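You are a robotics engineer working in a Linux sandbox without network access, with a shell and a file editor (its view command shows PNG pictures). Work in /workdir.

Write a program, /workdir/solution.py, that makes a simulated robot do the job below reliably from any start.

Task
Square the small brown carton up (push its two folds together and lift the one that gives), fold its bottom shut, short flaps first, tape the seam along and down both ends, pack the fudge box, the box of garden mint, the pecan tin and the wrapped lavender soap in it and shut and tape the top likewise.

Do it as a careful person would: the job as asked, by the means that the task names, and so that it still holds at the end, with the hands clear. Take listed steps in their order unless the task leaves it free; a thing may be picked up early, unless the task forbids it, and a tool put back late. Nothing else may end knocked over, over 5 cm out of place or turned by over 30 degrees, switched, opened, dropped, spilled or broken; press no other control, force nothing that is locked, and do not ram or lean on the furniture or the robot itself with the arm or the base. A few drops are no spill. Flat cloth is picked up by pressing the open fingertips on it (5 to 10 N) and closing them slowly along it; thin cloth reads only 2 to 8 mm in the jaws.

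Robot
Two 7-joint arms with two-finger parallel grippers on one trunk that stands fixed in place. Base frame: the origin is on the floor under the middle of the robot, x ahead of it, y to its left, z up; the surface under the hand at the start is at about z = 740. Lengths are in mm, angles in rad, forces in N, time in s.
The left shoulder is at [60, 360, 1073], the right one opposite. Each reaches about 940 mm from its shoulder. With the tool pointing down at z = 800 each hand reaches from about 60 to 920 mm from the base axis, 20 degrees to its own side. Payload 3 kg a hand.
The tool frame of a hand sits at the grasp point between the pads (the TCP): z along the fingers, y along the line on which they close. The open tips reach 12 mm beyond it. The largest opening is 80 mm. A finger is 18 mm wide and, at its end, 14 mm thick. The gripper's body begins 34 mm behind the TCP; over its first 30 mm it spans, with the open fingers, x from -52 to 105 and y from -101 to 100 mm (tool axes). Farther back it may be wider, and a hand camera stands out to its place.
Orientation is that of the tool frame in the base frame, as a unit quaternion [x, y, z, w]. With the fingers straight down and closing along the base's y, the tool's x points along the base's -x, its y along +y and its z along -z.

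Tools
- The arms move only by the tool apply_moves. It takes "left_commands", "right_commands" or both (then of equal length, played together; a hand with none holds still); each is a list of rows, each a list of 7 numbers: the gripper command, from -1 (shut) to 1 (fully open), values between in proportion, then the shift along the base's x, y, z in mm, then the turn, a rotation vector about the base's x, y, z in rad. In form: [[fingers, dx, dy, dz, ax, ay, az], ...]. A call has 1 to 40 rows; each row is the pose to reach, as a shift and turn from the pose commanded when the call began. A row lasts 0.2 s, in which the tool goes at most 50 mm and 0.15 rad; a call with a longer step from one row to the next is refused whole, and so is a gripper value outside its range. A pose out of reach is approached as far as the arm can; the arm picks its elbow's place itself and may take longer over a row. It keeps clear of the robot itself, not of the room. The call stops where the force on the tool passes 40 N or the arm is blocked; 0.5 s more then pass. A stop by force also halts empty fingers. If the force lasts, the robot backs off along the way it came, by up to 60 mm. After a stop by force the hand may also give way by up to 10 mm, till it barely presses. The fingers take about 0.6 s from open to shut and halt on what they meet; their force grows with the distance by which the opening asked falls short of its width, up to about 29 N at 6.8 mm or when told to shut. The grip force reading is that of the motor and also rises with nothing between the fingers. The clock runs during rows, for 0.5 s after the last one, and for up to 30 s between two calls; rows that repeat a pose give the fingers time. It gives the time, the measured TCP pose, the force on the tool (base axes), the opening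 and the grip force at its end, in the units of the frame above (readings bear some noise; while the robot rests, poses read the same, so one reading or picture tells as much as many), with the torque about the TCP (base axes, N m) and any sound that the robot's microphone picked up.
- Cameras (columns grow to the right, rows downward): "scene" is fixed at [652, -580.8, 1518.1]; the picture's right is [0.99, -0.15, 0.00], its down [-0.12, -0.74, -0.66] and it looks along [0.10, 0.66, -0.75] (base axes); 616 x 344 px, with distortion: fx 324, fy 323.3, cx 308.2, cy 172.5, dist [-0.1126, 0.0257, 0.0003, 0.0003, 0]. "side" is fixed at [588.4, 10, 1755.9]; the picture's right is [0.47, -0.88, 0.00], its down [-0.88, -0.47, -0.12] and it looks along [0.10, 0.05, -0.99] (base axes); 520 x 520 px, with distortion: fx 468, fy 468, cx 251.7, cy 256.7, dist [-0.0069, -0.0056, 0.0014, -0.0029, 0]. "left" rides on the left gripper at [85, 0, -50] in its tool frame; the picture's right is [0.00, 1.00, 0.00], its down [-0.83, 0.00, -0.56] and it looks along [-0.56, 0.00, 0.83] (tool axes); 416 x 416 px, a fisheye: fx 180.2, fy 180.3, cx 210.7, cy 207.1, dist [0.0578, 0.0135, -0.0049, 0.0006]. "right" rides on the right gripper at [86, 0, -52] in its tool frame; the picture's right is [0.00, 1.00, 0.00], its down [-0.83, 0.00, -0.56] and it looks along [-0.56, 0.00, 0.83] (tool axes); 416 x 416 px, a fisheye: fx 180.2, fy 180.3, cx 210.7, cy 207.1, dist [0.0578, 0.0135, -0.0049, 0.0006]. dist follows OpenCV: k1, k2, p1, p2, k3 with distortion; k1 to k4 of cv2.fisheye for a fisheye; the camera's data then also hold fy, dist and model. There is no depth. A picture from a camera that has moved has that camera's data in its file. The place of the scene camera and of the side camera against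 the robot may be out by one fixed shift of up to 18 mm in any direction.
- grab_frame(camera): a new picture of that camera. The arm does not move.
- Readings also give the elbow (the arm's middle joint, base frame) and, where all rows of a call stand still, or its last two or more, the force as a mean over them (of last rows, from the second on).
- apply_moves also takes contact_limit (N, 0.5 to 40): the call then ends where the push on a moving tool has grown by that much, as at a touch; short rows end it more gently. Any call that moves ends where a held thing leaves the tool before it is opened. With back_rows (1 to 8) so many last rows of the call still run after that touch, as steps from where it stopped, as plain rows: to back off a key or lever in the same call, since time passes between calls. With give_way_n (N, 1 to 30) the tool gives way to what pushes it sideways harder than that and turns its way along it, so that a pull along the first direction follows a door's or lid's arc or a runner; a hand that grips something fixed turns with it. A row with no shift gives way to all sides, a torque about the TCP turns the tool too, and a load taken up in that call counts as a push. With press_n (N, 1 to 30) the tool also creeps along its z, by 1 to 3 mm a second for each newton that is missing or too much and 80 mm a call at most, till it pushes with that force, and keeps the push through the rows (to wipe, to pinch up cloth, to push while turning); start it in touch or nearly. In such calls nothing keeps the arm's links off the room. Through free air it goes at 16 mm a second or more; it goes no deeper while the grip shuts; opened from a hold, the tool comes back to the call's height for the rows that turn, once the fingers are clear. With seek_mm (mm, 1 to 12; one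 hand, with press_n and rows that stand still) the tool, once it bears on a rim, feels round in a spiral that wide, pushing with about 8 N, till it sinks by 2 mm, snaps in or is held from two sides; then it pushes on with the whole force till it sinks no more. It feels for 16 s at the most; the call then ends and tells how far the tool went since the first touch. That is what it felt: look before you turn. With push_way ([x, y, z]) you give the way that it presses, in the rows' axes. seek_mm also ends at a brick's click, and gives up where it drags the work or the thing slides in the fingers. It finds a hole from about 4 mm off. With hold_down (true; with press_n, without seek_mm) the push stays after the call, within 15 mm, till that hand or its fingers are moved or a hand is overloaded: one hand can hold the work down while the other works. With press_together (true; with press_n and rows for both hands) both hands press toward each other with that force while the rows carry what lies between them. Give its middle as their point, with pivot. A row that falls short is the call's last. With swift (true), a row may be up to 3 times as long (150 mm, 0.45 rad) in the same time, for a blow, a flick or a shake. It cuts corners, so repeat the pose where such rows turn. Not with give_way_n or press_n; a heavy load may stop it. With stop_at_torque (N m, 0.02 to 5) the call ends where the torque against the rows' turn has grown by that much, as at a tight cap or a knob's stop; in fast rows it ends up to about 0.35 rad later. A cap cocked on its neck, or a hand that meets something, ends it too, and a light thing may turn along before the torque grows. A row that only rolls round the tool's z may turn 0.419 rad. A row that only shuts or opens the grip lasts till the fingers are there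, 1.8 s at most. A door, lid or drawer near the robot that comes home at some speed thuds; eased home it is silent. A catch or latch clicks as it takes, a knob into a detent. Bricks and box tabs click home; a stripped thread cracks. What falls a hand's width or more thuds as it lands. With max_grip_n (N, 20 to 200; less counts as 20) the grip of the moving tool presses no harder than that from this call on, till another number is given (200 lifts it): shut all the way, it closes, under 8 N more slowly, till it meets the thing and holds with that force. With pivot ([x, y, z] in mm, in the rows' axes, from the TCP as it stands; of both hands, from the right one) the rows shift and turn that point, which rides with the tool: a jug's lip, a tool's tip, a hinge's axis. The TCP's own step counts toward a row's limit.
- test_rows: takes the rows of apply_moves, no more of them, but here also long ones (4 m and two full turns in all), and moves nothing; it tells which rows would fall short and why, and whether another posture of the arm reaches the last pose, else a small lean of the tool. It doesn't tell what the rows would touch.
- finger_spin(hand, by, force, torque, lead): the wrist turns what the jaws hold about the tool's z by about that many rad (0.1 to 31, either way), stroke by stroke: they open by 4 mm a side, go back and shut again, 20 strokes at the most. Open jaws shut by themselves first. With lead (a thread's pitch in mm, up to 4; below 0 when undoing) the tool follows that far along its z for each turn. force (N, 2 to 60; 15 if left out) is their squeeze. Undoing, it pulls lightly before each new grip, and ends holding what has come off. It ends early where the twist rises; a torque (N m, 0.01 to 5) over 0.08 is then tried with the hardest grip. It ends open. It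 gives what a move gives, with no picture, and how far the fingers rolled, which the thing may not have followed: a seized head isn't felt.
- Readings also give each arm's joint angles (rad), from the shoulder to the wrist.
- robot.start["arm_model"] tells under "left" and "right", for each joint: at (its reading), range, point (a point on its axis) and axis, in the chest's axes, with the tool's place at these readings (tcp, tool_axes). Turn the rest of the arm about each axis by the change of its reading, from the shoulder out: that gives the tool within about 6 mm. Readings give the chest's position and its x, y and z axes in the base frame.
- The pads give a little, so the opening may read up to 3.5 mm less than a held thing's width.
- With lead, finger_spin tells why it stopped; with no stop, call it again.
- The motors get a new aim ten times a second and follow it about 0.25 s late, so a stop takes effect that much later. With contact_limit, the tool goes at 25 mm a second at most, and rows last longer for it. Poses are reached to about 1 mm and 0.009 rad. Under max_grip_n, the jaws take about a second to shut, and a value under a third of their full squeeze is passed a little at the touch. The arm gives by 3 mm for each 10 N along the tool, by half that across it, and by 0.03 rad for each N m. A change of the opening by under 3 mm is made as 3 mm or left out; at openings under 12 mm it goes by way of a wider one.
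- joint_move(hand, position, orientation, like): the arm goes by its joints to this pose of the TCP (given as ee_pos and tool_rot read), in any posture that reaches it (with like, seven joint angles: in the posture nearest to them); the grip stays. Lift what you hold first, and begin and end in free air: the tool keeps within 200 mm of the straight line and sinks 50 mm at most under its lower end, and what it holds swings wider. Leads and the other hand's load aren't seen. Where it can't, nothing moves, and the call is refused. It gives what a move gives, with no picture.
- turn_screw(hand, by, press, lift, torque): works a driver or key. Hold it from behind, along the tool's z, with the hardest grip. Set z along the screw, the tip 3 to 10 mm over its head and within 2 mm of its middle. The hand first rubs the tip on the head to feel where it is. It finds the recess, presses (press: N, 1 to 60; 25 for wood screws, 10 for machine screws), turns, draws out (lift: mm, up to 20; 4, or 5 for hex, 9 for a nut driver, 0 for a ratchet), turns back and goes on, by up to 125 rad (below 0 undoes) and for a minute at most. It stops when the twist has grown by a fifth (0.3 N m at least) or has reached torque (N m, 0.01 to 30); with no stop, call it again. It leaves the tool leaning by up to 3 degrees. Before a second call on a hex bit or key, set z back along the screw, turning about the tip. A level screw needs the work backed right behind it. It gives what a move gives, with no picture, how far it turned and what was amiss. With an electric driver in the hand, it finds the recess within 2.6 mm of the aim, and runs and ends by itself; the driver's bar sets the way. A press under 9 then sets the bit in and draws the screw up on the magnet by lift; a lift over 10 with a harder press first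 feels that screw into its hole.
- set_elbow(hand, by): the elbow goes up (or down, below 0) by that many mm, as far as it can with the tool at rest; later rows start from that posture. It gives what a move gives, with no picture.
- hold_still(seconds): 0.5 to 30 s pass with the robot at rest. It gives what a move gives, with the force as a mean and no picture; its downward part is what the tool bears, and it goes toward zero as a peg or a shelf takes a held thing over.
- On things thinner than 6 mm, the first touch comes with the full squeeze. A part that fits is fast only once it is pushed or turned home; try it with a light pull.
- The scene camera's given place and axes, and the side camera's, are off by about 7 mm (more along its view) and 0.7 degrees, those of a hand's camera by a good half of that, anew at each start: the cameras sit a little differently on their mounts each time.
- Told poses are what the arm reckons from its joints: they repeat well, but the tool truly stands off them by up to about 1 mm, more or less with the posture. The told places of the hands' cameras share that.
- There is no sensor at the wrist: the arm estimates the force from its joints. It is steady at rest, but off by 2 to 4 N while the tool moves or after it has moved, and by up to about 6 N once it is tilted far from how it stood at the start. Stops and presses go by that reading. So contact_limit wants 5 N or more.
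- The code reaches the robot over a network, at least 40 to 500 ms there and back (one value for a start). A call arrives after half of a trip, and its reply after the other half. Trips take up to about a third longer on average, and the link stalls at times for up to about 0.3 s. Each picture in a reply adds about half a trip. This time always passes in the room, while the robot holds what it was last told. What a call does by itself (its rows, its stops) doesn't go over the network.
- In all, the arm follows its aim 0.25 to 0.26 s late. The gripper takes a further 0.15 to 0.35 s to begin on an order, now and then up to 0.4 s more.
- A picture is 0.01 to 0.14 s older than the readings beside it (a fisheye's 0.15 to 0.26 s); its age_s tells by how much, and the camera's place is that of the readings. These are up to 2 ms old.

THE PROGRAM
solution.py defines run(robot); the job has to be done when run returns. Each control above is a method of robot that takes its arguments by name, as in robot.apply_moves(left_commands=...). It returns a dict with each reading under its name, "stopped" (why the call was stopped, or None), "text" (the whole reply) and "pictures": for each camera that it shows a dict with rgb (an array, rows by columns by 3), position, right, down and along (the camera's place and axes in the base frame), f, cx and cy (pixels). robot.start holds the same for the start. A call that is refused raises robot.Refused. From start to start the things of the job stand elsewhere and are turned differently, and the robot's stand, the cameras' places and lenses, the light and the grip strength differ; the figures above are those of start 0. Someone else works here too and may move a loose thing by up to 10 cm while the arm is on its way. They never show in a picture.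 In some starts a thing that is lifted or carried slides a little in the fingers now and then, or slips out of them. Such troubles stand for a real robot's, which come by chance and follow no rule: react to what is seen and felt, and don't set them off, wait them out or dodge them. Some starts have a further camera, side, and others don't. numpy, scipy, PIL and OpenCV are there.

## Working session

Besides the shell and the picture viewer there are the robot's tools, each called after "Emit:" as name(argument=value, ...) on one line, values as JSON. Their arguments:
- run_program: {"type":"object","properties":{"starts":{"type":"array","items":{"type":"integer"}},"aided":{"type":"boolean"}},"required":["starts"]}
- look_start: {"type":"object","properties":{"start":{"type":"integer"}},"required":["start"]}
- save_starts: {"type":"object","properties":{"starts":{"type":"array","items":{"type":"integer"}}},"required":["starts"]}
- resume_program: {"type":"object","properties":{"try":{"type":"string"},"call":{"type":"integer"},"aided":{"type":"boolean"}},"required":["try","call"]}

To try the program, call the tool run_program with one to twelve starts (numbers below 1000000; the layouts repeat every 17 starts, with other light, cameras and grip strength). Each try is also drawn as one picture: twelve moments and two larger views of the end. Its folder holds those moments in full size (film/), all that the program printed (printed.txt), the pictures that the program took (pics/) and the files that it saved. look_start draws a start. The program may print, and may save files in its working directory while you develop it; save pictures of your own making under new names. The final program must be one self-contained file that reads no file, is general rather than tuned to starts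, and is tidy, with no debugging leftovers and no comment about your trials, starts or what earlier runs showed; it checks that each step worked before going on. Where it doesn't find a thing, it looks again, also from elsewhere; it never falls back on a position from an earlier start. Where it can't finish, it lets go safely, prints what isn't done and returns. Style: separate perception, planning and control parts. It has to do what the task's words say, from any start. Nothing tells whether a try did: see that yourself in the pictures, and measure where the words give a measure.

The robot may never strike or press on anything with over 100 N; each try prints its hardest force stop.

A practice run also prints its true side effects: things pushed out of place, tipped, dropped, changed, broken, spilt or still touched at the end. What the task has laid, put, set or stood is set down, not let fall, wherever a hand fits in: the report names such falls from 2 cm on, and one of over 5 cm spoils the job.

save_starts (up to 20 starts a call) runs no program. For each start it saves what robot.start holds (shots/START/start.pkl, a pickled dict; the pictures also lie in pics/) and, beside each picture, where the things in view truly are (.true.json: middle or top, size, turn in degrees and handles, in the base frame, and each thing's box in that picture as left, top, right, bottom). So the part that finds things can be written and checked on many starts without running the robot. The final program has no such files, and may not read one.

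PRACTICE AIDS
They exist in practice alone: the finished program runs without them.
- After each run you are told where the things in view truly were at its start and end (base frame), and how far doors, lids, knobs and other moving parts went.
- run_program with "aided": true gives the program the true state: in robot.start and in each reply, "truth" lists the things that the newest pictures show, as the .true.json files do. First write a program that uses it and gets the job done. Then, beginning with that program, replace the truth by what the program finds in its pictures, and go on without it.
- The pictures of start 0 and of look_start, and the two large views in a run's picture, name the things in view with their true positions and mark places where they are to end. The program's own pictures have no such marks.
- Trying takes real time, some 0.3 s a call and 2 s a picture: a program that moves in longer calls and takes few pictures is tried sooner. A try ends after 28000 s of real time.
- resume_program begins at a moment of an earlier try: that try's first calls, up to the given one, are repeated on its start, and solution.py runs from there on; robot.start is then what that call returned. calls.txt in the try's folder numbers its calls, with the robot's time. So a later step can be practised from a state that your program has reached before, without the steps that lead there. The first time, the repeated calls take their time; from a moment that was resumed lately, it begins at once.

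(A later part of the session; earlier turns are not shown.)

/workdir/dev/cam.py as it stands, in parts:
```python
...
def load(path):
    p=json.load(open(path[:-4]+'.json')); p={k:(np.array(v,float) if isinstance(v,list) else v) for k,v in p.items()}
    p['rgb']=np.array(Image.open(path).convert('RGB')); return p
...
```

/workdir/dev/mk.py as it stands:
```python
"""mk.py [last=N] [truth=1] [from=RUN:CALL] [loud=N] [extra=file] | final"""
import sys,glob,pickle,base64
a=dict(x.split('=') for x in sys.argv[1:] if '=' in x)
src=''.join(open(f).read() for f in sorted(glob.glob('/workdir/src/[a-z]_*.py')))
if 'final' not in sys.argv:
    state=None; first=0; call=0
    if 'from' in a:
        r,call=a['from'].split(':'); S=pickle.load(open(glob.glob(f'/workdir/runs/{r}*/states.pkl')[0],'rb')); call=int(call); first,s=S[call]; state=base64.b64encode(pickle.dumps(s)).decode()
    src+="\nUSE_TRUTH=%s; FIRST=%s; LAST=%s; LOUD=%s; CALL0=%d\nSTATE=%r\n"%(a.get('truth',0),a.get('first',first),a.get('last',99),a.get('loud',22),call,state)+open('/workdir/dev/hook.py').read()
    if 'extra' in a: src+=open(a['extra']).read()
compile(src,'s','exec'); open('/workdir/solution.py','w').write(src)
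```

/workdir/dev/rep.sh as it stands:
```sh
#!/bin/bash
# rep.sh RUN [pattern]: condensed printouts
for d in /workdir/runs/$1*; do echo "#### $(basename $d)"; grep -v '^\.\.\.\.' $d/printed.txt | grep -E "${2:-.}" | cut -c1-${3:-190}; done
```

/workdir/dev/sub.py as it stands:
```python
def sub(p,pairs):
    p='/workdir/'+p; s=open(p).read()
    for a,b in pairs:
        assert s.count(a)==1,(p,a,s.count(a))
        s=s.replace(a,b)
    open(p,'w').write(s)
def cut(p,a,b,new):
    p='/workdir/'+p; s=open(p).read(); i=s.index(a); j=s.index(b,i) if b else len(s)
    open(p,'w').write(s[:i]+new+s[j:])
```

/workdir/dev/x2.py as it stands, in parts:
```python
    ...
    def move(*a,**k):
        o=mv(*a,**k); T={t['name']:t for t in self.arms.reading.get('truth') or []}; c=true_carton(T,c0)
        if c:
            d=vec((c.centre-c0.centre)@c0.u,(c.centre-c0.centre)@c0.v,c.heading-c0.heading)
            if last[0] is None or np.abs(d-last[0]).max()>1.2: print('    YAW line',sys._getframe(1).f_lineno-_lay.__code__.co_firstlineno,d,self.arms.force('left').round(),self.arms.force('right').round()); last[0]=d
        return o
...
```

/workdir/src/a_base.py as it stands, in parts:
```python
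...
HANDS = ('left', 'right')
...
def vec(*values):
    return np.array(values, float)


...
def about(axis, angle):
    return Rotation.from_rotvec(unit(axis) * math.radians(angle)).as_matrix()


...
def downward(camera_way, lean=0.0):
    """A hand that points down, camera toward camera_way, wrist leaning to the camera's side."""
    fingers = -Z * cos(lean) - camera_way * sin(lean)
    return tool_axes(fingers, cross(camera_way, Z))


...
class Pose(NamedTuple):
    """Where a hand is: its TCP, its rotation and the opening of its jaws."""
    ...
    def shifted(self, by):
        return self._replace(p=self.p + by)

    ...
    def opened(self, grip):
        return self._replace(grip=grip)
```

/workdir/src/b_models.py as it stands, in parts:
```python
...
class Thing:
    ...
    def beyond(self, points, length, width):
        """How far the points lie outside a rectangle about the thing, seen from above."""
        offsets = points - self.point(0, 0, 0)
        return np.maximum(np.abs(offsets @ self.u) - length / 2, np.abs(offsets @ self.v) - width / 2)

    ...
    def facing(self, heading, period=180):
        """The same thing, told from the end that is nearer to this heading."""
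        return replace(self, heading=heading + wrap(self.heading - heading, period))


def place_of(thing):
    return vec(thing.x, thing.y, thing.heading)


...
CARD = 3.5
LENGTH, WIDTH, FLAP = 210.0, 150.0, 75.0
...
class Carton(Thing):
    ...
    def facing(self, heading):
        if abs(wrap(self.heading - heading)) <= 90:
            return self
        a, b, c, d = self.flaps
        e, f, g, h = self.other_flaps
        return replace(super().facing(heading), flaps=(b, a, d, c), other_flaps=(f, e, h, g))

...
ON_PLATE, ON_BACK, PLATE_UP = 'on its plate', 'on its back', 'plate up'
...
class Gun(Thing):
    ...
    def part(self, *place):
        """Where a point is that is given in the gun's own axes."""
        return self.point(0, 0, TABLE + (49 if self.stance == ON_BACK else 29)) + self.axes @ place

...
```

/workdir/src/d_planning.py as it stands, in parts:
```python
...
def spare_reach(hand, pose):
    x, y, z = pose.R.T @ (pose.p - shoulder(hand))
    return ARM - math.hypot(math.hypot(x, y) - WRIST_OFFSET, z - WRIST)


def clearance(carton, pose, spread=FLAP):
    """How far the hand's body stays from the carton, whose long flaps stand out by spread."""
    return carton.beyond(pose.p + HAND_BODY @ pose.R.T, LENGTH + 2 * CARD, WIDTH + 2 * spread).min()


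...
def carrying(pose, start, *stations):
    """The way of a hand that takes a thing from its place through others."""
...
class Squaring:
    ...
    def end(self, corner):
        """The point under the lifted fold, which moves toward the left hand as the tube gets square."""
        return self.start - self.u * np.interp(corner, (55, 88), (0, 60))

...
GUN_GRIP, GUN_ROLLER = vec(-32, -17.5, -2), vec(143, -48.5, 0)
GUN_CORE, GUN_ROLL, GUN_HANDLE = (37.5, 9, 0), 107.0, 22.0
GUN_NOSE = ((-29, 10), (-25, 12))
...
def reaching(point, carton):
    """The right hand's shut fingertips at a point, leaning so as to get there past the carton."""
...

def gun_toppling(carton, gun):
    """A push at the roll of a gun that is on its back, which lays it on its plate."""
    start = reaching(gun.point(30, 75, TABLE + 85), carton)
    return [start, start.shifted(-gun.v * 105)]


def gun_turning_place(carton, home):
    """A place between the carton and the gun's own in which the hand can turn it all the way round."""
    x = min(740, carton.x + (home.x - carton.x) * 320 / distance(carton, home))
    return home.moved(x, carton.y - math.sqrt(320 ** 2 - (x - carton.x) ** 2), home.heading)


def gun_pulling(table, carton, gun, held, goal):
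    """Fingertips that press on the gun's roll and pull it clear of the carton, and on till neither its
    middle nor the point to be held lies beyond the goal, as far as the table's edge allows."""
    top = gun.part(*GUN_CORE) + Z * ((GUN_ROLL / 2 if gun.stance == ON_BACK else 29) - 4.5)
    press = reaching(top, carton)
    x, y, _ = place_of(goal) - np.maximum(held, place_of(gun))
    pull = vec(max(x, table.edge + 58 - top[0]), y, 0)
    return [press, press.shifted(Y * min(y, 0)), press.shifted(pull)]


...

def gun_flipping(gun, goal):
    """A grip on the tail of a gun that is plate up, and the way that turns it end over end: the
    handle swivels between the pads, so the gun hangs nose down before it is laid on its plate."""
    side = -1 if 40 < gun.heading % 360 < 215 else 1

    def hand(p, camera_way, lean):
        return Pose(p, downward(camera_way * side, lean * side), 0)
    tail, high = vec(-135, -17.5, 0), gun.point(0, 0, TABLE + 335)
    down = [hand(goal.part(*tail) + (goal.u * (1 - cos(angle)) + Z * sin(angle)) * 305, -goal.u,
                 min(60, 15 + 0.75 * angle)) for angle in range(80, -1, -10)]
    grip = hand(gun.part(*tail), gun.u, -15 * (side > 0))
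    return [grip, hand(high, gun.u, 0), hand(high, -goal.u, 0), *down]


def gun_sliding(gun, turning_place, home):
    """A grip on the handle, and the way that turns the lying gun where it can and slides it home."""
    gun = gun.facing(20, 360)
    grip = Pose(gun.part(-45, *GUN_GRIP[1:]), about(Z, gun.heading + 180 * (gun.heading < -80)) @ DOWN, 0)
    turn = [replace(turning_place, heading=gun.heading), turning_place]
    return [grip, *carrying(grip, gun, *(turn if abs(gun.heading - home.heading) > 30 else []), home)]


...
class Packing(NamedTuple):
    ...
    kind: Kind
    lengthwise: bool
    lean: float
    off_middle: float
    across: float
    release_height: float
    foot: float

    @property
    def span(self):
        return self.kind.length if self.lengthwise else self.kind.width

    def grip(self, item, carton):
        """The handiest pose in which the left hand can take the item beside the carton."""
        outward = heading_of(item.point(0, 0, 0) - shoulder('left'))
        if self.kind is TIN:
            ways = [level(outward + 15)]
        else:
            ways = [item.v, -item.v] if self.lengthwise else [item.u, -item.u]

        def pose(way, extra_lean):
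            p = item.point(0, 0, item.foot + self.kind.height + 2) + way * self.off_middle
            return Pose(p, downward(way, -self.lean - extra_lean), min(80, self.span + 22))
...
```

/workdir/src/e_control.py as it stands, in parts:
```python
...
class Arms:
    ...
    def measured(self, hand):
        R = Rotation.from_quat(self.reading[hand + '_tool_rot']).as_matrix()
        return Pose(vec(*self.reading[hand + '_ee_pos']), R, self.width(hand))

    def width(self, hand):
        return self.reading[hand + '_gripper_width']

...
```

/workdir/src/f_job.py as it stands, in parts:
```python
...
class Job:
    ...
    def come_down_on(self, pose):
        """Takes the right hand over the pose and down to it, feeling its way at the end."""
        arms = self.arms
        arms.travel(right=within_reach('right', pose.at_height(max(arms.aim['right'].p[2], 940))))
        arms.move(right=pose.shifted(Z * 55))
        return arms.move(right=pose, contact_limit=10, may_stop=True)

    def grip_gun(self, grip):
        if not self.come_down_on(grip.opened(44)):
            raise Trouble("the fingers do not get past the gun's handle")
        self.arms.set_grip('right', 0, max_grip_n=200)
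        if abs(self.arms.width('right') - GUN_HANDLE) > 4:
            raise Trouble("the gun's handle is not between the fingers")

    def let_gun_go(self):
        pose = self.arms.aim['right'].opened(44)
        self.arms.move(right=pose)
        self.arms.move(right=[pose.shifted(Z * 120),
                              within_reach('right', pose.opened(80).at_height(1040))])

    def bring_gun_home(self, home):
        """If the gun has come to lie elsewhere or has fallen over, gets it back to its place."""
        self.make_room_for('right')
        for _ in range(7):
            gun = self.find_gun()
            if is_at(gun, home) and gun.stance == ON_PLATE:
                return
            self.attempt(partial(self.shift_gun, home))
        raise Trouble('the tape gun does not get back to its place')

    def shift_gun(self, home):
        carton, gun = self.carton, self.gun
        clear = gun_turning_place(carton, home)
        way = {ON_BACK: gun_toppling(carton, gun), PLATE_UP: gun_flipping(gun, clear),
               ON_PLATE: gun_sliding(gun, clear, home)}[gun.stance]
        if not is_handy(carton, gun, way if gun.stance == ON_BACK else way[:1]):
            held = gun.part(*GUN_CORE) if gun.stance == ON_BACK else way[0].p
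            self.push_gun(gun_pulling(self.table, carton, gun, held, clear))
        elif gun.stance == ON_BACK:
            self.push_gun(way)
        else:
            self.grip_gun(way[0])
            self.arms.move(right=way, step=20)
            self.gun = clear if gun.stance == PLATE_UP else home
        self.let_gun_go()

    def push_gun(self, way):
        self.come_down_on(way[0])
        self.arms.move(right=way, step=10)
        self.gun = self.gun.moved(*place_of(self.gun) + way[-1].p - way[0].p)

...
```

Emit:
run_program(starts=[52,56,63,64,60], aided=true)

```text
start 52: the program ran to its end; ended at 765 s after 374 calls; force stops 1, the hardest at 40 N; side effects: none; picture: runs/100_start52/film.png
truly, at the start (base frame, mm): small brown carton middle [771.0, -168.0, 742.0], turned -99.0 degrees; fudge box middle [731.0, 179.0, 760.0], turned -87.0 degrees; small brown carton inside top [727.0, -161.0, 818.0], turned -99.0 degrees; box of garden mint middle [831.0, 184.0, 764.0], turned -87.0 degrees; pecan tin middle [736.0, 82.0, 763.0], turned -87.0 degrees; wrapped lavender soap middle [831.0, 87.0, 757.0], turned -87.0 degrees; lid middle [750.0, 510.0, 1010.0], turned 90.0 degrees; water bottle middle [750.0, 510.0, 906.0], turned 90.0 degrees; fish oil capsule middle [470.0, 513.0, 810.0], turned 2.0 degrees; wooden gift tray middle [783.0, 137.0, 745.0], turned -87.0 degrees; pill dish middle [470.0, 530.0, 810.0], turned 0.0 degrees; fish oil capsule middle [470.0, 533.0, 810.0], turned 2.0 degrees; small brown carton back bottom flap middle [660.0, -302.0, 751.0], turned to 0.0 degrees (shut 90.0, open 0.0); fish oil capsule middle [470.0, 553.0, 810.0], turned 2.0 degrees; small brown carton front bottom flap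 middle [683.0, -154.0, 742.0], turned to 0.0 degrees (shut 90.0, open 0.0); small brown carton left bottom flap middle [692.0, -125.0, 748.0], turned to 0.0 degrees (shut 90.0, open 0.0)
truly, at the end (base frame, mm): small brown carton middle [652.0, -244.0, 866.0], turned -20.0 degrees; fudge box middle [731.0, 179.0, 760.0], turned -87.0 degrees; small brown carton inside top [678.0, -171.0, 911.0], turned -20.0 degrees; box of garden mint middle [831.0, 184.0, 764.0], turned -87.0 degrees; pecan tin middle [736.0, 82.0, 763.0], turned -87.0 degrees; wrapped lavender soap middle [831.0, 87.0, 757.0], turned -87.0 degrees; small brown carton back bottom flap middle [699.0, -130.0, 940.0], turned to 53.3 degrees (shut 90.0, open 0.0); small brown carton left bottom flap middle [616.0, -151.0, 913.0], turned to 90.7 degrees (shut 90.0, open 0.0); small brown carton front bottom flap middle [662.0, -215.0, 940.0], turned to 53.3 degrees (shut 90.0, open 0.0); small brown carton back wall middle [710.0, -101.0, 866.0], turned to 92.6 degrees (shut 90.0, open 0.0); small brown carton left wall middle [580.0, -136.0, 866.0], turned to 87.4 degrees (shut 90.0, open 0.0); small brown carton right bottom flap middle [746.0, -194.0, 913.0], turned to 90.8 degrees (shut 90.0, open 0.0); small brown carton left top flap middle [580.0, -136.0, 782.0], turned to 0.0 degrees (shut 90.0, open 0.0); small brown carton back top flap middle [710.0, -102.0, 778.0], turned to 0.8 degrees (shut 90.0, open 0.0); small brown carton front top flap middle [652.0, -243.0, 778.0], turned to 1.2 degrees (shut 90.0, open 0.0)
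truly, parts that move: small brown carton back bottom flap turns from 90 (shut) to 0 (open) degrees: 0 at the start, -3.6 to 90.3 on the way, 53.3 at the end; small brown carton front bottom flap turns from 90 (shut) to 0 (open) degrees: 0 at the start, -3.9 to 90.3 on the way, 53.3 at the end; small brown carton left bottom flap turns from 90 (shut) to 0 (open) degrees: 0 at the start, 0 to 149.8 on the way, 90.7 at the end; small brown carton back wall turns from 90 (shut) to 0 (open) degrees: 178 at the start, 45 to 178 on the way, 92.6 at the end; small brown carton left wall turns from 90 (shut) to 0 (open) degrees: 2 at the start, 2 to 135 on the way, 87.4 at the end; small brown carton back top flap turns from 90 (shut) to 0 (open) degrees: 0 at the start, 0 to 2.9 on the way, 0.8 at the end; small brown carton left top flap turns from 90 (shut) to 0 (open) degrees: 0 at the start, 0 to 0 on the way, 0 at the end; small brown carton front top flap turns from 90 (shut) to 0 (open) degrees: 0 at the start, 0 to 1.6 on the way, 1.2 at the end

start 56: the program ran to its end; ended at 596 s after 307 calls; force stops 0; side effects: cp gun on the floor; picture: runs/100_start56/film.png
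truly, at the start (base frame, mm): small brown carton middle [612.0, -3.0, 742.0], turned -59.0 degrees; fudge box middle [712.0, 317.0, 760.0], turned 138.0 degrees; small brown carton inside top [573.0, -26.0, 818.0], turned -59.0 degrees; box of garden mint middle [644.0, 243.0, 764.0], turned 138.0 degrees; pecan tin middle [640.0, 382.0, 763.0], turned 138.0 degrees; wrapped lavender soap middle [576.0, 312.0, 757.0], turned 138.0 degrees; small brown carton front bottom flap middle [535.0, -48.0, 742.0], turned to 0.0 degrees (shut 90.0, open 0.0); small brown carton back bottom flap middle [612.0, -177.0, 751.0], turned to 0.0 degrees (shut 90.0, open 0.0); small brown carton left bottom flap middle [523.0, -20.0, 748.0], turned to 0.0 degrees (shut 90.0, open 0.0); small brown carton right bottom flap middle [631.0, -201.0, 744.0], turned to -0.0 degrees (shut 90.0, open 0.0); lid middle [650.0, 660.0, 1010.0], turned 90.0 degrees; small brown carton back wall middle [688.0, -131.0, 751.0], turned to 178.0 degrees (shut 90.0, open 0.0); small brown carton left wall middle [596.0, 23.0, 748.0], turned to 2.0 degrees (shut 90.0, open 0.0); small brown carton right wall middle [704.0, -158.0, 744.0], turned to 2.0 degrees (shut 90.0, open 0.0); wooden gift tray middle [645.0, 310.0, 745.0], turned 138.0 degrees; water bottle middle [650.0, 660.0, 906.0], turned 90.0 degrees
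truly, at the end (base frame, mm): small brown carton middle [590.0, -151.0, 866.0], turned -20.0 degrees; fudge box middle [712.0, 317.0, 760.0], turned 138.0 degrees; small brown carton inside top [616.0, -79.0, 911.0], turned -20.0 degrees; box of garden mint middle [644.0, 243.0, 764.0], turned 138.0 degrees; pecan tin middle [640.0, 382.0, 763.0], turned 138.0 degrees; wrapped lavender soap middle [576.0, 312.0, 757.0], turned 138.0 degrees; small brown carton front bottom flap middle [600.0, -122.0, 940.0], turned to 53.3 degrees (shut 90.0, open 0.0); small brown carton left bottom flap middle [554.0, -58.0, 913.0], turned to 91.1 degrees (shut 90.0, open 0.0); small brown carton back bottom flap middle [638.0, -37.0, 940.0], turned to 53.3 degrees (shut 90.0, open 0.0); small brown carton right bottom flap middle [684.0, -101.0, 913.0], turned to 91.0 degrees (shut 90.0, open 0.0); small brown carton left wall middle [519.0, -44.0, 866.0], turned to 87.4 degrees (shut 90.0, open 0.0); small brown carton back wall middle [648.0, -9.0, 866.0], turned to 92.6 degrees (shut 90.0, open 0.0); small brown carton right wall middle [720.0, -116.0, 866.0], turned to 87.4 degrees (shut 90.0, open 0.0); wooden gift tray middle [645.0, 310.0, 745.0], turned 138.0 degrees; small brown carton front top flap middle [590.0, -150.0, 778.0], turned to 1.4 degrees (shut 90.0, open 0.0)
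truly, parts that move: small brown carton front bottom flap turns from 90 (shut) to 0 (open) degrees: 0 at the start, -6.3 to 90.3 on the way, 53.3 at the end; small brown carton back bottom flap turns from 90 (shut) to 0 (open) degrees: 0 at the start, -7.2 to 90.3 on the way, 53.3 at the end; small brown carton left bottom flap turns from 90 (shut) to 0 (open) degrees: 0 at the start, 0 to 150.5 on the way, 91.1 at the end; small brown carton right bottom flap turns from 90 (shut) to 0 (open) degrees: -0 at the start, -0 to 150.4 on the way, 91 at the end; small brown carton back wall turns from 90 (shut) to 0 (open) degrees: 178 at the start, 45 to 178 on the way, 92.6 at the end; small brown carton left wall turns from 90 (shut) to 0 (open) degrees: 2 at the start, 2 to 135 on the way, 87.4 at the end; small brown carton right wall turns from 90 (shut) to 0 (open) degrees: 2 at the start, 2 to 135 on the way, 87.4 at the end; small brown carton left top flap turns from 90 (shut) to 0 (open) degrees: 0 at the start, 0 to 0 on the way, 0 at the end

start 63: the program ran to its end; ended at 869 s after 403 calls; force stops 0; side effects: none; picture: runs/100_start63/film.png
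truly, at the start (base frame, mm): small brown carton middle [733.0, -117.0, 742.0], turned -74.0 degrees; fudge box middle [725.0, 216.0, 760.0], turned -117.0 degrees; small brown carton inside top [690.0, -130.0, 818.0], turned -74.0 degrees; box of garden mint middle [814.0, 170.0, 764.0], turned -117.0 degrees; pecan tin middle [681.0, 130.0, 763.0], turned -117.0 degrees; wrapped lavender soap middle [765.0, 86.0, 757.0], turned -117.0 degrees; small brown carton front bottom flap middle [647.0, -142.0, 742.0], turned to 0.0 degrees (shut 90.0, open 0.0); small brown carton left bottom flap middle [643.0, -112.0, 748.0], turned to 0.0 degrees (shut 90.0, open 0.0); small brown carton back bottom flap middle [688.0, -286.0, 751.0], turned to 0.0 degrees (shut 90.0, open 0.0); lid middle [800.0, 510.0, 1010.0], turned 90.0 degrees; small brown carton left wall middle [725.0, -88.0, 748.0], turned to 2.0 degrees (shut 90.0, open 0.0); small brown carton back wall middle [774.0, -262.0, 751.0], turned to 178.0 degrees (shut 90.0, open 0.0); wooden gift tray middle [749.0, 153.0, 745.0], turned -117.0 degrees; fish oil capsule middle [520.0, 513.0, 810.0], turned 2.0 degrees; water bottle middle [800.0, 510.0, 906.0], turned 90.0 degrees; small brown carton left top flap middle [806.0, -65.0, 748.0], turned to 0.0 degrees (shut 90.0, open 0.0)
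truly, at the end (base frame, mm): small brown carton middle [659.0, -232.0, 866.0], turned -20.0 degrees; fudge box middle [725.0, 216.0, 760.0], turned -117.0 degrees; small brown carton inside top [685.0, -160.0, 911.0], turned -20.0 degrees; box of garden mint middle [814.0, 170.0, 764.0], turned -117.0 degrees; pecan tin middle [681.0, 130.0, 763.0], turned -117.0 degrees; wrapped lavender soap middle [765.0, 86.0, 757.0], turned -117.0 degrees; small brown carton front bottom flap middle [669.0, -203.0, 940.0], turned to 52.7 degrees (shut 90.0, open 0.0); blue tape gun middle [739.0, -476.0, 769.0], turned -8.0 degrees; small brown carton right bottom flap middle [753.0, -183.0, 913.0], turned to 90.2 degrees (shut 90.0, open 0.0); small brown carton left bottom flap middle [623.0, -139.0, 913.0], turned to 90.2 degrees (shut 90.0, open 0.0); small brown carton front top flap middle [659.0, -231.0, 778.0], turned to 1.6 degrees (shut 90.0, open 0.0); lid middle [800.0, 510.0, 1010.0], turned 90.0 degrees; small brown carton right wall middle [788.0, -197.0, 866.0], turned to 87.4 degrees (shut 90.0, open 0.0); small brown carton back bottom flap middle [706.0, -118.0, 940.0], turned to 53.3 degrees (shut 90.0, open 0.0); small brown carton left wall middle [587.0, -124.0, 866.0], turned to 87.4 degrees (shut 90.0, open 0.0); small brown carton right top flap middle [788.0, -197.0, 782.0], turned to -0.0 degrees (shut 90.0, open 0.0)
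truly, parts that move: small brown carton front bottom flap turns from 90 (shut) to 0 (open) degrees: 0 at the start, -1.5 to 89.4 on the way, 52.7 at the end; small brown carton left bottom flap turns from 90 (shut) to 0 (open) degrees: 0 at the start, 0 to 149.1 on the way, 90.2 at the end; small brown carton back bottom flap turns from 90 (shut) to 0 (open) degrees: 0 at the start, -1.5 to 90.3 on the way, 53.3 at the end; small brown carton left wall turns from 90 (shut) to 0 (open) degrees: 2 at the start, 2 to 135 on the way, 87.4 at the end; small brown carton back wall turns from 90 (shut) to 0 (open) degrees: 178 at the start, 45 to 178 on the way, 92.6 at the end; small brown carton left top flap turns from 90 (shut) to 0 (open) degrees: 0 at the start, 0 to 0 on the way, 0 at the end; small brown carton front top flap turns from 90 (shut) to 0 (open) degrees: 0 at the start, 0 to 1.7 on the way, 1.6 at the end; small brown carton back top flap turns from 90 (shut) to 0 (open) degrees: 0 at the start, 0 to 1.4 on the way, 0.3 at the end

start 64: the program ran to its end; ended at 467 s after 222 calls; force stops 0; side effects: cp gun on the floor; picture: runs/100_start64/film.png
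truly, at the start (base frame, mm): small brown carton middle [739.0, -126.0, 742.0], turned -118.0 degrees; fudge box middle [572.0, 120.0, 760.0], turned -10.0 degrees; small brown carton inside top [700.0, -105.0, 818.0], turned -118.0 degrees; box of garden mint middle [590.0, 218.0, 764.0], turned -10.0 degrees; pecan tin middle [667.0, 102.0, 763.0], turned -10.0 degrees; wrapped lavender soap middle [684.0, 196.0, 757.0], turned -10.0 degrees; small brown carton back wall middle [670.0, -259.0, 751.0], turned to 178.0 degrees (shut 90.0, open 0.0); small brown carton back bottom flap middle [591.0, -217.0, 751.0], turned to 0.0 degrees (shut 90.0, open 0.0); small brown carton back top flap middle [748.0, -300.0, 751.0], turned to 0.0 degrees (shut 90.0, open 0.0); wooden gift tray middle [625.0, 161.0, 745.0], turned -10.0 degrees; small brown carton front bottom flap middle [660.0, -85.0, 742.0], turned to 0.0 degrees (shut 90.0, open 0.0); lid middle [700.0, 510.0, 1010.0], turned 90.0 degrees; small brown carton left wall middle [753.0, -99.0, 748.0], turned to 2.0 degrees (shut 90.0, open 0.0); small brown carton left bottom flap middle [678.0, -60.0, 748.0], turned to 0.0 degrees (shut 90.0, open 0.0); blue tape gun middle [732.0, -529.0, 769.0], turned 4.0 degrees; small brown carton front top flap middle [818.0, -167.0, 742.0], turned to 0.0 degrees (shut 90.0, open 0.0)
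truly, at the end (base frame, mm): small brown carton middle [600.0, -222.0, 866.0], turned -21.0 degrees; fudge box middle [572.0, 120.0, 760.0], turned -10.0 degrees; small brown carton inside top [627.0, -150.0, 911.0], turned -21.0 degrees; box of garden mint middle [590.0, 218.0, 764.0], turned -10.0 degrees; pecan tin middle [667.0, 102.0, 763.0], turned -10.0 degrees; wrapped lavender soap middle [684.0, 196.0, 757.0], turned -10.0 degrees; small brown carton front bottom flap middle [611.0, -193.0, 940.0], turned to 53.3 degrees (shut 90.0, open 0.0); small brown carton left bottom flap middle [565.0, -129.0, 913.0], turned to 90.6 degrees (shut 90.0, open 0.0); small brown carton back bottom flap middle [649.0, -109.0, 940.0], turned to 53.3 degrees (shut 90.0, open 0.0); lid middle [700.0, 510.0, 1010.0], turned 90.0 degrees; small brown carton right bottom flap middle [695.0, -174.0, 913.0], turned to 90.9 degrees (shut 90.0, open 0.0); small brown carton left wall middle [530.0, -114.0, 866.0], turned to 87.4 degrees (shut 90.0, open 0.0); small brown carton back wall middle [660.0, -81.0, 866.0], turned to 92.6 degrees (shut 90.0, open 0.0); small brown carton right wall middle [730.0, -189.0, 866.0], turned to 87.4 degrees (shut 90.0, open 0.0); water bottle middle [700.0, 510.0, 906.0], turned 90.0 degrees; small brown carton front top flap middle [600.0, -221.0, 778.0], turned to 0.9 degrees (shut 90.0, open 0.0)
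truly, parts that move: small brown carton back wall turns from 90 (shut) to 0 (open) degrees: 178 at the start, 45 to 178 on the way, 92.6 at the end; small brown carton back bottom flap turns from 90 (shut) to 0 (open) degrees: 0 at the start, -2.9 to 90.3 on the way, 53.3 at the end; small brown carton back top flap turns from 90 (shut) to 0 (open) degrees: 0 at the start, -1.2 to 0.5 on the way, 0.5 at the end; small brown carton front bottom flap turns from 90 (shut) to 0 (open) degrees: 0 at the start, -3 to 90.3 on the way, 53.3 at the end; small brown carton left wall turns from 90 (shut) to 0 (open) degrees: 2 at the start, 2 to 135 on the way, 87.4 at the end; small brown carton left bottom flap turns from 90 (shut) to 0 (open) degrees: 0 at the start, 0 to 149.7 on the way, 90.6 at the end; small brown carton front top flap turns from 90 (shut) to 0 (open) degrees: 0 at the start, -0.1 to 1.3 on the way, 0.9 at the end; small brown carton left top flap turns from 90 (shut) to 0 (open) degrees: 0 at the start, 0 to 0 on the way, 0 at the end

start 60: the program ran to its end; ended at 737 s after 348 calls; force stops 1, the hardest at 40 N; side effects: none; picture: runs/100_start60/film.png
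truly, at the start (base frame, mm): fudge box middle [717.0, 283.0, 760.0], turned 157.0 degrees; small brown carton inside top [643.0, -39.0, 818.0], turned -103.0 degrees; box of garden mint middle [678.0, 191.0, 764.0], turned 157.0 degrees; pecan tin middle [628.0, 321.0, 763.0], turned 157.0 degrees; wrapped lavender soap middle [591.0, 234.0, 757.0], turned 157.0 degrees; small brown carton back wall middle [652.0, -195.0, 751.0], turned to 178.0 degrees (shut 90.0, open 0.0); small brown carton back bottom flap middle [566.0, -174.0, 751.0], turned to 0.0 degrees (shut 90.0, open 0.0); small brown carton back top flap middle [739.0, -215.0, 751.0], turned to 0.0 degrees (shut 90.0, open 0.0); small brown carton front bottom flap middle [600.0, -28.0, 742.0], turned to 0.0 degrees (shut 90.0, open 0.0); small brown carton left wall middle [693.0, -19.0, 748.0], turned to 2.0 degrees (shut 90.0, open 0.0); small brown carton front top flap middle [773.0, -69.0, 742.0], turned to 0.0 degrees (shut 90.0, open 0.0); small brown carton left bottom flap middle [611.0, 0.0, 748.0], turned to 0.0 degrees (shut 90.0, open 0.0); small brown carton left top flap middle [776.0, -39.0, 748.0], turned to 0.0 degrees (shut 90.0, open 0.0); blue tape gun middle [720.0, -474.0, 769.0], turned 27.0 degrees; wooden gift tray middle [656.0, 255.0, 745.0], turned 157.0 degrees; lid middle [700.0, 610.0, 1010.0], turned 90.0 degrees
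truly, at the end (base frame, mm): small brown carton middle [599.0, -182.0, 866.0], turned -19.0 degrees; fudge box middle [717.0, 283.0, 760.0], turned 157.0 degrees; small brown carton inside top [624.0, -110.0, 911.0], turned -19.0 degrees; box of garden mint middle [678.0, 191.0, 764.0], turned 157.0 degrees; pecan tin middle [628.0, 321.0, 763.0], turned 157.0 degrees; wrapped lavender soap middle [591.0, 234.0, 757.0], turned 157.0 degrees; small brown carton back bottom flap middle [646.0, -68.0, 940.0], turned to 53.3 degrees (shut 90.0, open 0.0); small brown carton left bottom flap middle [562.0, -90.0, 913.0], turned to 90.7 degrees (shut 90.0, open 0.0); small brown carton front bottom flap middle [609.0, -153.0, 940.0], turned to 53.1 degrees (shut 90.0, open 0.0); small brown carton back wall middle [656.0, -39.0, 866.0], turned to 92.6 degrees (shut 90.0, open 0.0); small brown carton left wall middle [527.0, -76.0, 866.0], turned to 87.4 degrees (shut 90.0, open 0.0); small brown carton right bottom flap middle [693.0, -132.0, 913.0], turned to 90.7 degrees (shut 90.0, open 0.0); small brown carton right wall middle [728.0, -146.0, 866.0], turned to 87.4 degrees (shut 90.0, open 0.0); small brown carton left top flap middle [527.0, -76.0, 782.0], turned to 0.0 degrees (shut 90.0, open 0.0); small brown carton back top flap middle [656.0, -40.0, 778.0], turned to 0.3 degrees (shut 90.0, open 0.0); small brown carton front top flap middle [600.0, -181.0, 778.0], turned to 1.8 degrees (shut 90.0, open 0.0)
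truly, parts that move: small brown carton back wall turns from 90 (shut) to 0 (open) degrees: 178 at the start, 45 to 178 on the way, 92.6 at the end; small brown carton back bottom flap turns from 90 (shut) to 0 (open) degrees: 0 at the start, -5.9 to 90.3 on the way, 53.3 at the end; small brown carton back top flap turns from 90 (shut) to 0 (open) degrees: 0 at the start, 0 to 1.3 on the way, 0.3 at the end; small brown carton front bottom flap turns from 90 (shut) to 0 (open) degrees: 0 at the start, -5.6 to 90.2 on the way, 53.1 at the end; small brown carton left wall turns from 90 (shut) to 0 (open) degrees: 2 at the start, 2 to 135 on the way, 87.4 at the end; small brown carton front top flap turns from 90 (shut) to 0 (open) degrees: 0 at the start, 0 to 2.5 on the way, 1.8 at the end; small brown carton left bottom flap turns from 90 (shut) to 0 (open) degrees: 0 at the start, 0 to 149.8 on the way, 90.7 at the end; small brown carton left top flap turns from 90 (shut) to 0 (open) degrees: 0 at the start, 0 to 0 on the way, 0 at the end
```

```bash
cd /workdir; for d in runs/100_*; do echo "== $d"; grep -E 'DROP|shift|RECOV|anew|FAIL|Error|== end' $d/printed.txt | cut -c1-110; if grep -q FAIL $d/printed.txt; then grep -E '^  gun' $d/printed.txt | tail -2 | cut -c1-130; fi; done
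```

```text
== runs/100_start52
DROP 0 in 5 8 #95 at [ 797.5 -449.8 1004.9] w 0.0
   shift on its plate [ 788.  -327.8  174.4] beyond 52
Starting the step anew: stopped in row 9 (right hand): the force on the tool passed its limit at 40 N (the rea
   shift on its plate [ 785.2 -376.8 -177. ] beyond 104
   shift on its plate [ 700.2 -506.2 -177.5] beyond 254
  RECOVERED; carton moved [-0.1  0.3  0.6]
DROP 1 in 6 8 #171 at [ 815.9 -422.1 1013.5] w 0.0
   shift on its back [ 796.3 -432.7 -158.1] beyond 157
   shift on its back [ 791.4 -496.8 -170.7] beyond 212
   shift on its plate [ 786.1 -373.2  164.3] beyond 91
   shift on its plate [ 694.7 -492.4  163.9] beyond 233
  RECOVERED; carton moved [-0.1 -0.2 -0.2]
DROP 2 in 7 8 #260 at [ 832.9 -396.  1022. ] w 0.0
   shift plate up [ 840.5 -465.8 -157.3] beyond 166
   shift plate up [ 676.1 -522.5 -159.7] beyond 273
    #291 shift_gun:1944 F[2 0 0][1 0 0] w79.8,0.0 stopped in row 7 (right hand): the held thing left the tool;
Starting the step anew: stopped in row 7 (right hand): the held thing left the tool; the commanded pose is now
   shift plate up [ 663.9 -532.9 -160.8] beyond 287
   shift on its plate [ 735.  -489.    10.4] beyond 178
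  RECOVERED; carton moved [ 0.3 -0.7  0.2]
DROP real stopped in row 15 (right hand): the held thing left the tool; the commanded pose is now the measured
   shift on its plate [ 768.  -478.5  -73.4] beyond 208
== end #374 t765
== runs/100_start56
DROP 0 in 5 8 #97 at [ 744.9 -308.  1004.9] w 16.0
   shift on its back [ 659.4 -366.     4.8] beyond 169
   shift on its back [ 691.5 -433.4  -17.7] beyond 237
   shift on its back [ 668.6 -512.   -36.9] beyond 331
   shift on its plate [ 590.6 -606.3  -50.7] beyond 446
  RECOVERED; carton moved [-0.4 -0.7 -0.7]
DROP 1 in 5 8 #185 at [ 742.4 -309.4 1004.9] w 26.0
   shift on its plate [ 706.8 -381.7   -8. ] beyond 165
  RECOVERED; carton moved [ 0.3 -0.6  0.1]
DROP 2 in 4 8 #231 at [ 728.2 -320.6  996.3] w 17.2
   shift on its back [ 658.7 -365.3    4.4] beyond 166
   shift on its back [ 690.3 -432.3  -17.9] beyond 233
   shift on its back [ 667.3 -512.   -34.4] beyond 326
   shift on its back [ 624.7 -589.8  -44.9] beyond 421
FAILED the tape gun is not to be seen
  gun #302 None err None ([626.0, -591.0, 789.0], [676.0, 903.0], 90)
  gun #304 None err None ([626.0, -591.0, 789.0], [676.0, 903.0], 90)
== runs/100_start60
DROP 0 in 7 8 #97 at [ 786.  -329.5 1022. ] w 0.0
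   shift on its plate [ 702.2 -251.3 -165.6] beyond 63
   shift on its plate [ 669.5 -446.7 -165.8] beyond 258
  RECOVERED; carton moved [ 0.8 -0.4  0.5]
DROP 1 in 7 8 #158 at [ 788.9 -328.2 1022. ] w 0.0
   shift on its back [ 730.6 -352.2 -158.6] beyond 146
   shift on its back [ 733.8 -406.3 -164. ] beyond 194
   shift on its plate [ 724.4 -291.5  168.9] beyond 80
   shift on its plate [ 661.9 -425.3  169.4] beyond 227
  RECOVERED; carton moved [-0.1 -0.6 -0.1]
DROP real stopped in row 15 (right hand): the held thing left the tool; the commanded pose is now the measured
   shift on its plate [ 761.8 -410.1  -52.7] beyond 179
DROP 3 in 8 8 #291 at [ 800.9 -303.9 1030.6] w 0.0
   shift plate up [ 767.3 -380.7 -154.9] beyond 156
   shift plate up [ 615.9 -452.6 -148. ] beyond 276
   shift on its plate [ 715.4 -418.2   27.6] beyond 155
  RECOVERED; carton moved [-0.4 -0.8  0.1]
== end #348 t737
== runs/100_start63
DROP 0 in 7 8 #110 at [ 841.  -376.8 1022. ] w 0.0
   shift plate up [ 769.6 -479.6 -149.4] beyond 221
   shift plate up [ 715.  -524.1 -149.7] beyond 281
   shift plate up [ 699.8 -527.8 -149.6] beyond 290
Starting the step anew: a hand could not reach its place.
   shift on its plate [ 744.  -476.3   -7.4] beyond 186
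  RECOVERED; carton moved [ 0.4 -0.4  0.4]
DROP 1 in 8 8 #195 at [ 856.6 -356.1 1030.6] w 0.0
   shift on its back [ 788.3 -360.6  175.5] beyond 90
   shift plate up [ 763.3 -443.1 -182.3] beyond 169
   shift plate up [ 714.8 -465.5 -171.2] beyond 214
   shift plate up [ 701.7 -479.7 -171.4] beyond 231
   shift plate up [ 697.7 -481.6 -170.4] beyond 235
   shift on its plate [ 738.  -476.7   -7.2] beyond 190
  RECOVERED; carton moved [-0.3 -0.9  0. ]
DROP 2 in 5 8 #307 at [ 814.  -417.  1004.9] w 0.0
   shift on its back [ 767.4 -442.1 -193.5] beyond 167
   shift on its back [ 794.5 -358.4  148.5] beyond 67
   shift on its back [ 761.8 -503.7  143.5] beyond 212
   shift on its back [ 813.2 -421.8  135. ] beyond 112
   shift on its back [ 817.6 -492.4  145.2] beyond 184
   shift on its back [ 865.7 -413.4  139.6] beyond 112
   shift plate up [ 711.2 -527.2   90.9] beyond 224
FAILED the tape gun does not get back to its place
  gun #381 (866,-413,140) a0.66 err [ 0.7 -2.4  0.6] ('', [676.0, 903.0], 90)
  gun #392 (711,-527,91) a0.80 err [-0.8  4.8  0.9] ('', [727.0, 808.0], 176)
== runs/100_start64
DROP 0 in 5 8 #96 at [ 759.  -423.1 1004.9] w 0.0
   shift on its plate [ 673.6 -348.5 -158.4] beyond 127
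   shift on its plate [ 675.3 -490.2 -157.9] beyond 259
  RECOVERED; carton moved [ 0.8 -0.4  0.2]
DROP 1 in 5 8 #156 at [ 758.5 -422.  1004.9] w 40.0
   shift on its back [ 729.9 -539.9    4. ] beyond 240
   shift on its back [ 726.5 -619.9  -19.1] beyond 331
   shift on its back [ 699.8 -700.7  -35. ] beyond 426
   shift on its back [ 656.  -765.4  -48.3] beyond 510
FAILED the tape gun is not to be seen
  gun #217 None err None ([658.0, -767.0, 789.0], [676.0, 903.0], 90)
  gun #219 None err None ([658.0, -767.0, 789.0], [676.0, 903.0], 90)
```

```bash
cd /workdir/dev; cat > p.py <<'E'
from sub import *
cut('src/d_planning.py','def gun_toppling','def gun_turning_place','')
cut('src/d_planning.py','def gun_pulling','def gun_flipping','''def gun_pulling(table, carton, gun, grip, goal):
    """Fingertips that press on the gun's roll and pull it clear of the carton, and on till neither its
    middle nor the place of the grip lies beyond the goal, as far as the table's edge allows."""
    top = gun.part(*GUN_CORE) + Z * ((GUN_ROLL / 2 if gun.stance == ON_BACK else 29) - 4)
    press = reaching(top, carton)
    x, y, _ = place_of(goal) - np.maximum(grip.p, place_of(gun))
    pull = vec(max(x, table.edge + 55 - top[0]), y, 0)
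    return [press, press.shifted(Y * min(y, 0)), press.shifted(pull)]


def is_handy(carton, gun, grip):
    """Whether the right hand can take the gun with this grip without upsetting the carton."""
    return (carton.beyond(gun.part(0, 0, 0), LENGTH, WIDTH) > 130
            and clearance(carton, grip, CARD) > 20 and spare_reach('right', grip) > 5)


def gun_righting(gun, goal):
    """A grip across the handle of a gun that is on its back, and the way that slides it to the goal
    and tips it over toward its plate."""
    gun = gun.facing(60, 360)
    grip = Pose(gun.part(-80, -17.5, 0), downward(-gun.u), 0)
    *slide, end = carrying(grip, gun, replace(goal, heading=gun.heading), goal)
    *tilt, end = [Pose(end.p + (Z * 42 - goal.v * 70) * share, about(goal.u, 55 * share) @ end.R, 0)
                  for share in np.linspace(0, 1, 10)]
    return [grip, *slide, *tilt, end, *[end.opened(60)] * 6, end.opened(60).shifted(-end.R[:, 2] * 60)]


''')
cut('src/f_job.py','    def shift_gun','    def push_gun','''    def shift_gun(self, home):
        carton, gun = self.carton, self.gun
        clear = gun_turning_place(carton, home)
        way = {ON_BACK: gun_righting(gun, clear), PLATE_UP: gun_flipping(gun, clear),
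               ON_PLATE: gun_sliding(gun, clear, home)}[gun.stance]
        if is_handy(carton, gun, way[0]):
            self.grip_gun(way[0])
            self.arms.move(right=way, step=20)
            self.gun = home if gun.stance == ON_PLATE else clear
        else:
            self.pull_gun(gun_pulling(self.table, carton, gun, way[0], clear))
        self.let_gun_go()

''')
sub('src/f_job.py',[("def push_gun","def pull_gun"),
("""        if not self.come_down_on(grip.opened(44)):
""","""        width = self.gun.handle_width
        if not self.come_down_on(grip.opened(width + 22)):
"""),
("abs(self.arms.width('right') - GUN_HANDLE) > 4","abs(self.arms.width('right') - width) > 4"),
("for _ in range(7):\n            gun","for _ in range(9):\n            gun")])
sub('src/d_planning.py',[("GUN_CORE, GUN_ROLL, GUN_HANDLE = (37.5, 9, 0), 107.0, 22.0","GUN_CORE, GUN_ROLL = (37.5, 9, 0), 107.0")])
sub('src/b_models.py',[("""    @property
    def axes(self):
        pitch""","""    @property
    def handle_width(self):
        return 31 if self.stance == ON_BACK else 22

    @property
    def axes(self):
        pitch""")])
E
python p.py; cd ..; python dev/mk.py last=4 extra=dev/x3.py; grep -nE 'DROP|shift|look #|  gun #' runs/100_start64/printed.txt | sed -n 14,26p | cut -c1-120; python - <<'E'
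import pickle
for r in ('100_start64','100_start56','100_start63','100_start52'):
    print(r,list(pickle.load(open(f'/workdir/runs/{r}/states.pkl','rb'))))
E
grep -E 'DROP|  gun #' runs/100_start56/printed.txt | head -8 | cut -c1-100;  grep -E 'DROP|  gun #' runs/100_start63/printed.txt | grep -A3 'DROP 2' | cut -c1-100
```

```text
27:   shift on its plate [ 673.6 -348.5 -158.4] beyond 127
29:  gun #123 (675,-490,-158) a0.87 err [0.3 0.8 0.1] ('', [740.0, 798.0], 0)
30:   shift on its plate [ 675.3 -490.2 -157.9] beyond 259
32:  gun #136 (725,-525,4) a0.86 err [-2.9  1.3  0.1] ('', [740.0, 798.0], 0)
33:  look #139 t309 laps(630,-150,-20) c87 F[100, 100, 53, 49] a0.69 | true laps(630,-151,-21) c87 F[91, 91, 53, 53] 0.5
35:  gun #148 (725,-524,4) a0.93 err [-2.6  1.8  0.2] ('', [740.0, 798.0], 0)
37:DROP 1 in 5 8 #156 at [ 758.5 -422.  1004.9] w 40.0
39:  gun #169 (730,-540,4) a0.64 err [-3.1  1.1 -0. ] ('', [676.0, 903.0], 90)
40:   shift on its back [ 729.9 -539.9    4. ] beyond 240
41:  gun #180 (727,-620,-19) a0.64 err [-3.5  2.1  0.9] ('', [676.0, 903.0], 90)
42:   shift on its back [ 726.5 -619.9  -19.1] beyond 331
43:  gun #191 (700,-701,-35) a0.68 err [-2.2  1.3  0. ] ('', [676.0, 903.0], 90)
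44:   shift on its back [ 699.8 -700.7  -35. ] beyond 426
100_start64 [12, 20, 40, 52, 59, 69, 76, 140]
100_start56 [12, 20, 41, 53, 60, 70, 77, 169, 215]
100_start63 [24, 32, 52, 64, 71, 82, 90, 179, 291]
100_start52 [12, 20, 39, 51, 58, 68, 75, 155, 243, 329, 373, 374]
  gun #12 (693,-333,8) a0.89 err [-1.2 -0.   1.5] ('', [740.0, 798.0], 0)
  gun #82 (699,-349,4) a0.91 err [-2.4  3.2  0.5] ('', [740.0, 798.0], 0)
  gun #89 (699,-348,5) a0.90 err [-2.1  4.4  0.7] ('', [740.0, 798.0], 0)
DROP 0 in 5 8 #97 at [ 744.9 -308.  1004.9] w 16.0
  gun #110 (661,-366,4) a0.51 err [-1.3  2.  -0.8] ('', [676.0, 903.0], 90)
  gun #115 (659,-366,5) a0.61 err [-2.6  2.  -0.2] ('', [676.0, 903.0], 90)
  gun #126 (690,-434,-17) a0.60 err [-3.   1.9  0.7] ('', [676.0, 903.0], 90)
  gun #131 (691,-433,-18) a0.66 err [-1.5  2.6  0.3] ('', [676.0, 903.0], 90)
DROP 2 in 5 8 #307 at [ 814.  -417.  1004.9] w 0.0
  gun #316 (766,-442,166) a0.61 err [ 0.4 -2.  -0.2] ('', [676.0, 903.0], 90)
  gun #321 (767,-442,-193) a0.54 err [ 1.4 -2.1  0.5] ('', [676.0, 903.0], 90)
  gun #332 (795,-358,149) a0.65 err [ 0.5 -2.4  0.5] ('', [676.0, 903.0], 90)
```

```bash
cd /workdir; cat > dev/x4.py <<'E'

def probe(self):
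    self.arms.aim={h:self.arms.measured(h) for h in HANDS}; home=self.gun
    self.bring_gun_home(home); print('  RECOVERED',place_of(self.gun),place_of(home))
Job.tape=probe
_shift=Job.shift_gun
def shift(self,home): print('   shift',self.gun.stance,place_of(self.gun),'beyond %.0f'%self.carton.beyond(self.gun.part(*GUN_CORE),LENGTH,WIDTH)); _shift(self,home)
Job.shift_gun=shift
E
python dev/mk.py from=100_start64:140 first=4 last=4 loud=12 extra=dev/x4.py
```

```text
(no output)
```

Emit:
resume_program(try="100_start64", call=169, aided=true)

```text
start 64: the program ran to its end; ended at 425 s after 35 calls; force stops 0; side effects: none; picture: runs/101_start64/film.png
truly, at the start (base frame, mm): small brown carton middle [739.0, -126.0, 742.0], turned -118.0 degrees; fudge box middle [572.0, 120.0, 760.0], turned -10.0 degrees; small brown carton inside top [700.0, -105.0, 818.0], turned -118.0 degrees; box of garden mint middle [590.0, 218.0, 764.0], turned -10.0 degrees; pecan tin middle [667.0, 102.0, 763.0], turned -10.0 degrees; wrapped lavender soap middle [684.0, 196.0, 757.0], turned -10.0 degrees; small brown carton back wall middle [670.0, -259.0, 751.0], turned to 178.0 degrees (shut 90.0, open 0.0); small brown carton back bottom flap middle [591.0, -217.0, 751.0], turned to 0.0 degrees (shut 90.0, open 0.0); small brown carton back top flap middle [748.0, -300.0, 751.0], turned to 0.0 degrees (shut 90.0, open 0.0); wooden gift tray middle [625.0, 161.0, 745.0], turned -10.0 degrees; small brown carton front bottom flap middle [660.0, -85.0, 742.0], turned to 0.0 degrees (shut 90.0, open 0.0); lid middle [700.0, 510.0, 1010.0], turned 90.0 degrees; small brown carton left wall middle [753.0, -99.0, 748.0], turned to 2.0 degrees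 (shut 90.0, open 0.0); small brown carton left bottom flap middle [678.0, -60.0, 748.0], turned to 0.0 degrees (shut 90.0, open 0.0); blue tape gun middle [732.0, -529.0, 769.0], turned 4.0 degrees; small brown carton front top flap middle [818.0, -167.0, 742.0], turned to 0.0 degrees (shut 90.0, open 0.0)
truly, at the end (base frame, mm): small brown carton middle [600.0, -222.0, 866.0], turned -21.0 degrees; fudge box middle [572.0, 120.0, 760.0], turned -10.0 degrees; small brown carton inside top [627.0, -150.0, 911.0], turned -21.0 degrees; box of garden mint middle [590.0, 218.0, 764.0], turned -10.0 degrees; pecan tin middle [667.0, 102.0, 763.0], turned -10.0 degrees; wrapped lavender soap middle [684.0, 196.0, 757.0], turned -10.0 degrees; blue tape gun middle [728.0, -526.0, 769.0], turned 4.0 degrees; lid middle [700.0, 510.0, 1010.0], turned 90.0 degrees; small brown carton right wall middle [730.0, -189.0, 866.0], turned to 87.4 degrees (shut 90.0, open 0.0); small brown carton right bottom flap middle [695.0, -174.0, 913.0], turned to 90.9 degrees (shut 90.0, open 0.0); small brown carton front bottom flap middle [611.0, -193.0, 940.0], turned to 53.3 degrees (shut 90.0, open 0.0); water bottle middle [700.0, 510.0, 906.0], turned 90.0 degrees; small brown carton right top flap middle [730.0, -189.0, 782.0], turned to 0.0 degrees (shut 90.0, open 0.0); small brown carton front top flap middle [600.0, -221.0, 778.0], turned to 0.9 degrees (shut 90.0, open 0.0); wooden gift tray middle [625.0, 161.0, 745.0], turned -10.0 degrees; small brown carton back bottom flap middle [649.0, -109.0, 940.0], turned to 53.3 degrees (shut 90.0, open 0.0)
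truly, parts that move: small brown carton back wall turns from 90 (shut) to 0 (open) degrees: 178 at the start, 45 to 178 on the way, 92.6 at the end; small brown carton back bottom flap turns from 90 (shut) to 0 (open) degrees: 0 at the start, -2.9 to 90.3 on the way, 53.3 at the end; small brown carton back top flap turns from 90 (shut) to 0 (open) degrees: 0 at the start, -1.2 to 0.5 on the way, 0.5 at the end; small brown carton front bottom flap turns from 90 (shut) to 0 (open) degrees: 0 at the start, -3 to 90.3 on the way, 53.3 at the end; small brown carton left wall turns from 90 (shut) to 0 (open) degrees: 2 at the start, 2 to 135 on the way, 87.4 at the end; small brown carton left bottom flap turns from 90 (shut) to 0 (open) degrees: 0 at the start, 0 to 149.7 on the way, 90.6 at the end; small brown carton front top flap turns from 90 (shut) to 0 (open) degrees: 0 at the start, -0.1 to 1.5 on the way, 0.9 at the end; small brown carton left top flap turns from 90 (shut) to 0 (open) degrees: 0 at the start, 0 to 0 on the way, 0 at the end
```

```bash
cd /workdir; dev/rep.sh 101 '[a-z]' 150
```

```text
#### 101_start64
== 4 taping the bottom #0 t366
  gun #146 (730,-540,4) a0.65 err [-3.1  1.4 -0.2] ('', [676.0, 903.0], 90)
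   shift on its back [ 729.9 -539.6    3.8] beyond 239
  gun #158 (721,-566,-4) a0.89 err [-2.   1.9  0.3] ('', [740.0, 798.0], 0)
  gun #163 (721,-566,-4) a0.90 err [-2.3  1.9  0.3] ('', [740.0, 798.0], 0)
   shift on its plate [ 720.7 -566.1   -3.7] beyond 264
    #167 tape gun in hand [-48.5  16.8  -2. ] w21.8 
  gun #175 (725,-524,4) a0.86 err [-3.2  1.8  0. ] ('', [740.0, 798.0], 0)
== end #175 t425
```

```bash
cd /workdir; python dev/mk.py last=4 extra=dev/x3.py
```

```text
(no output)
```

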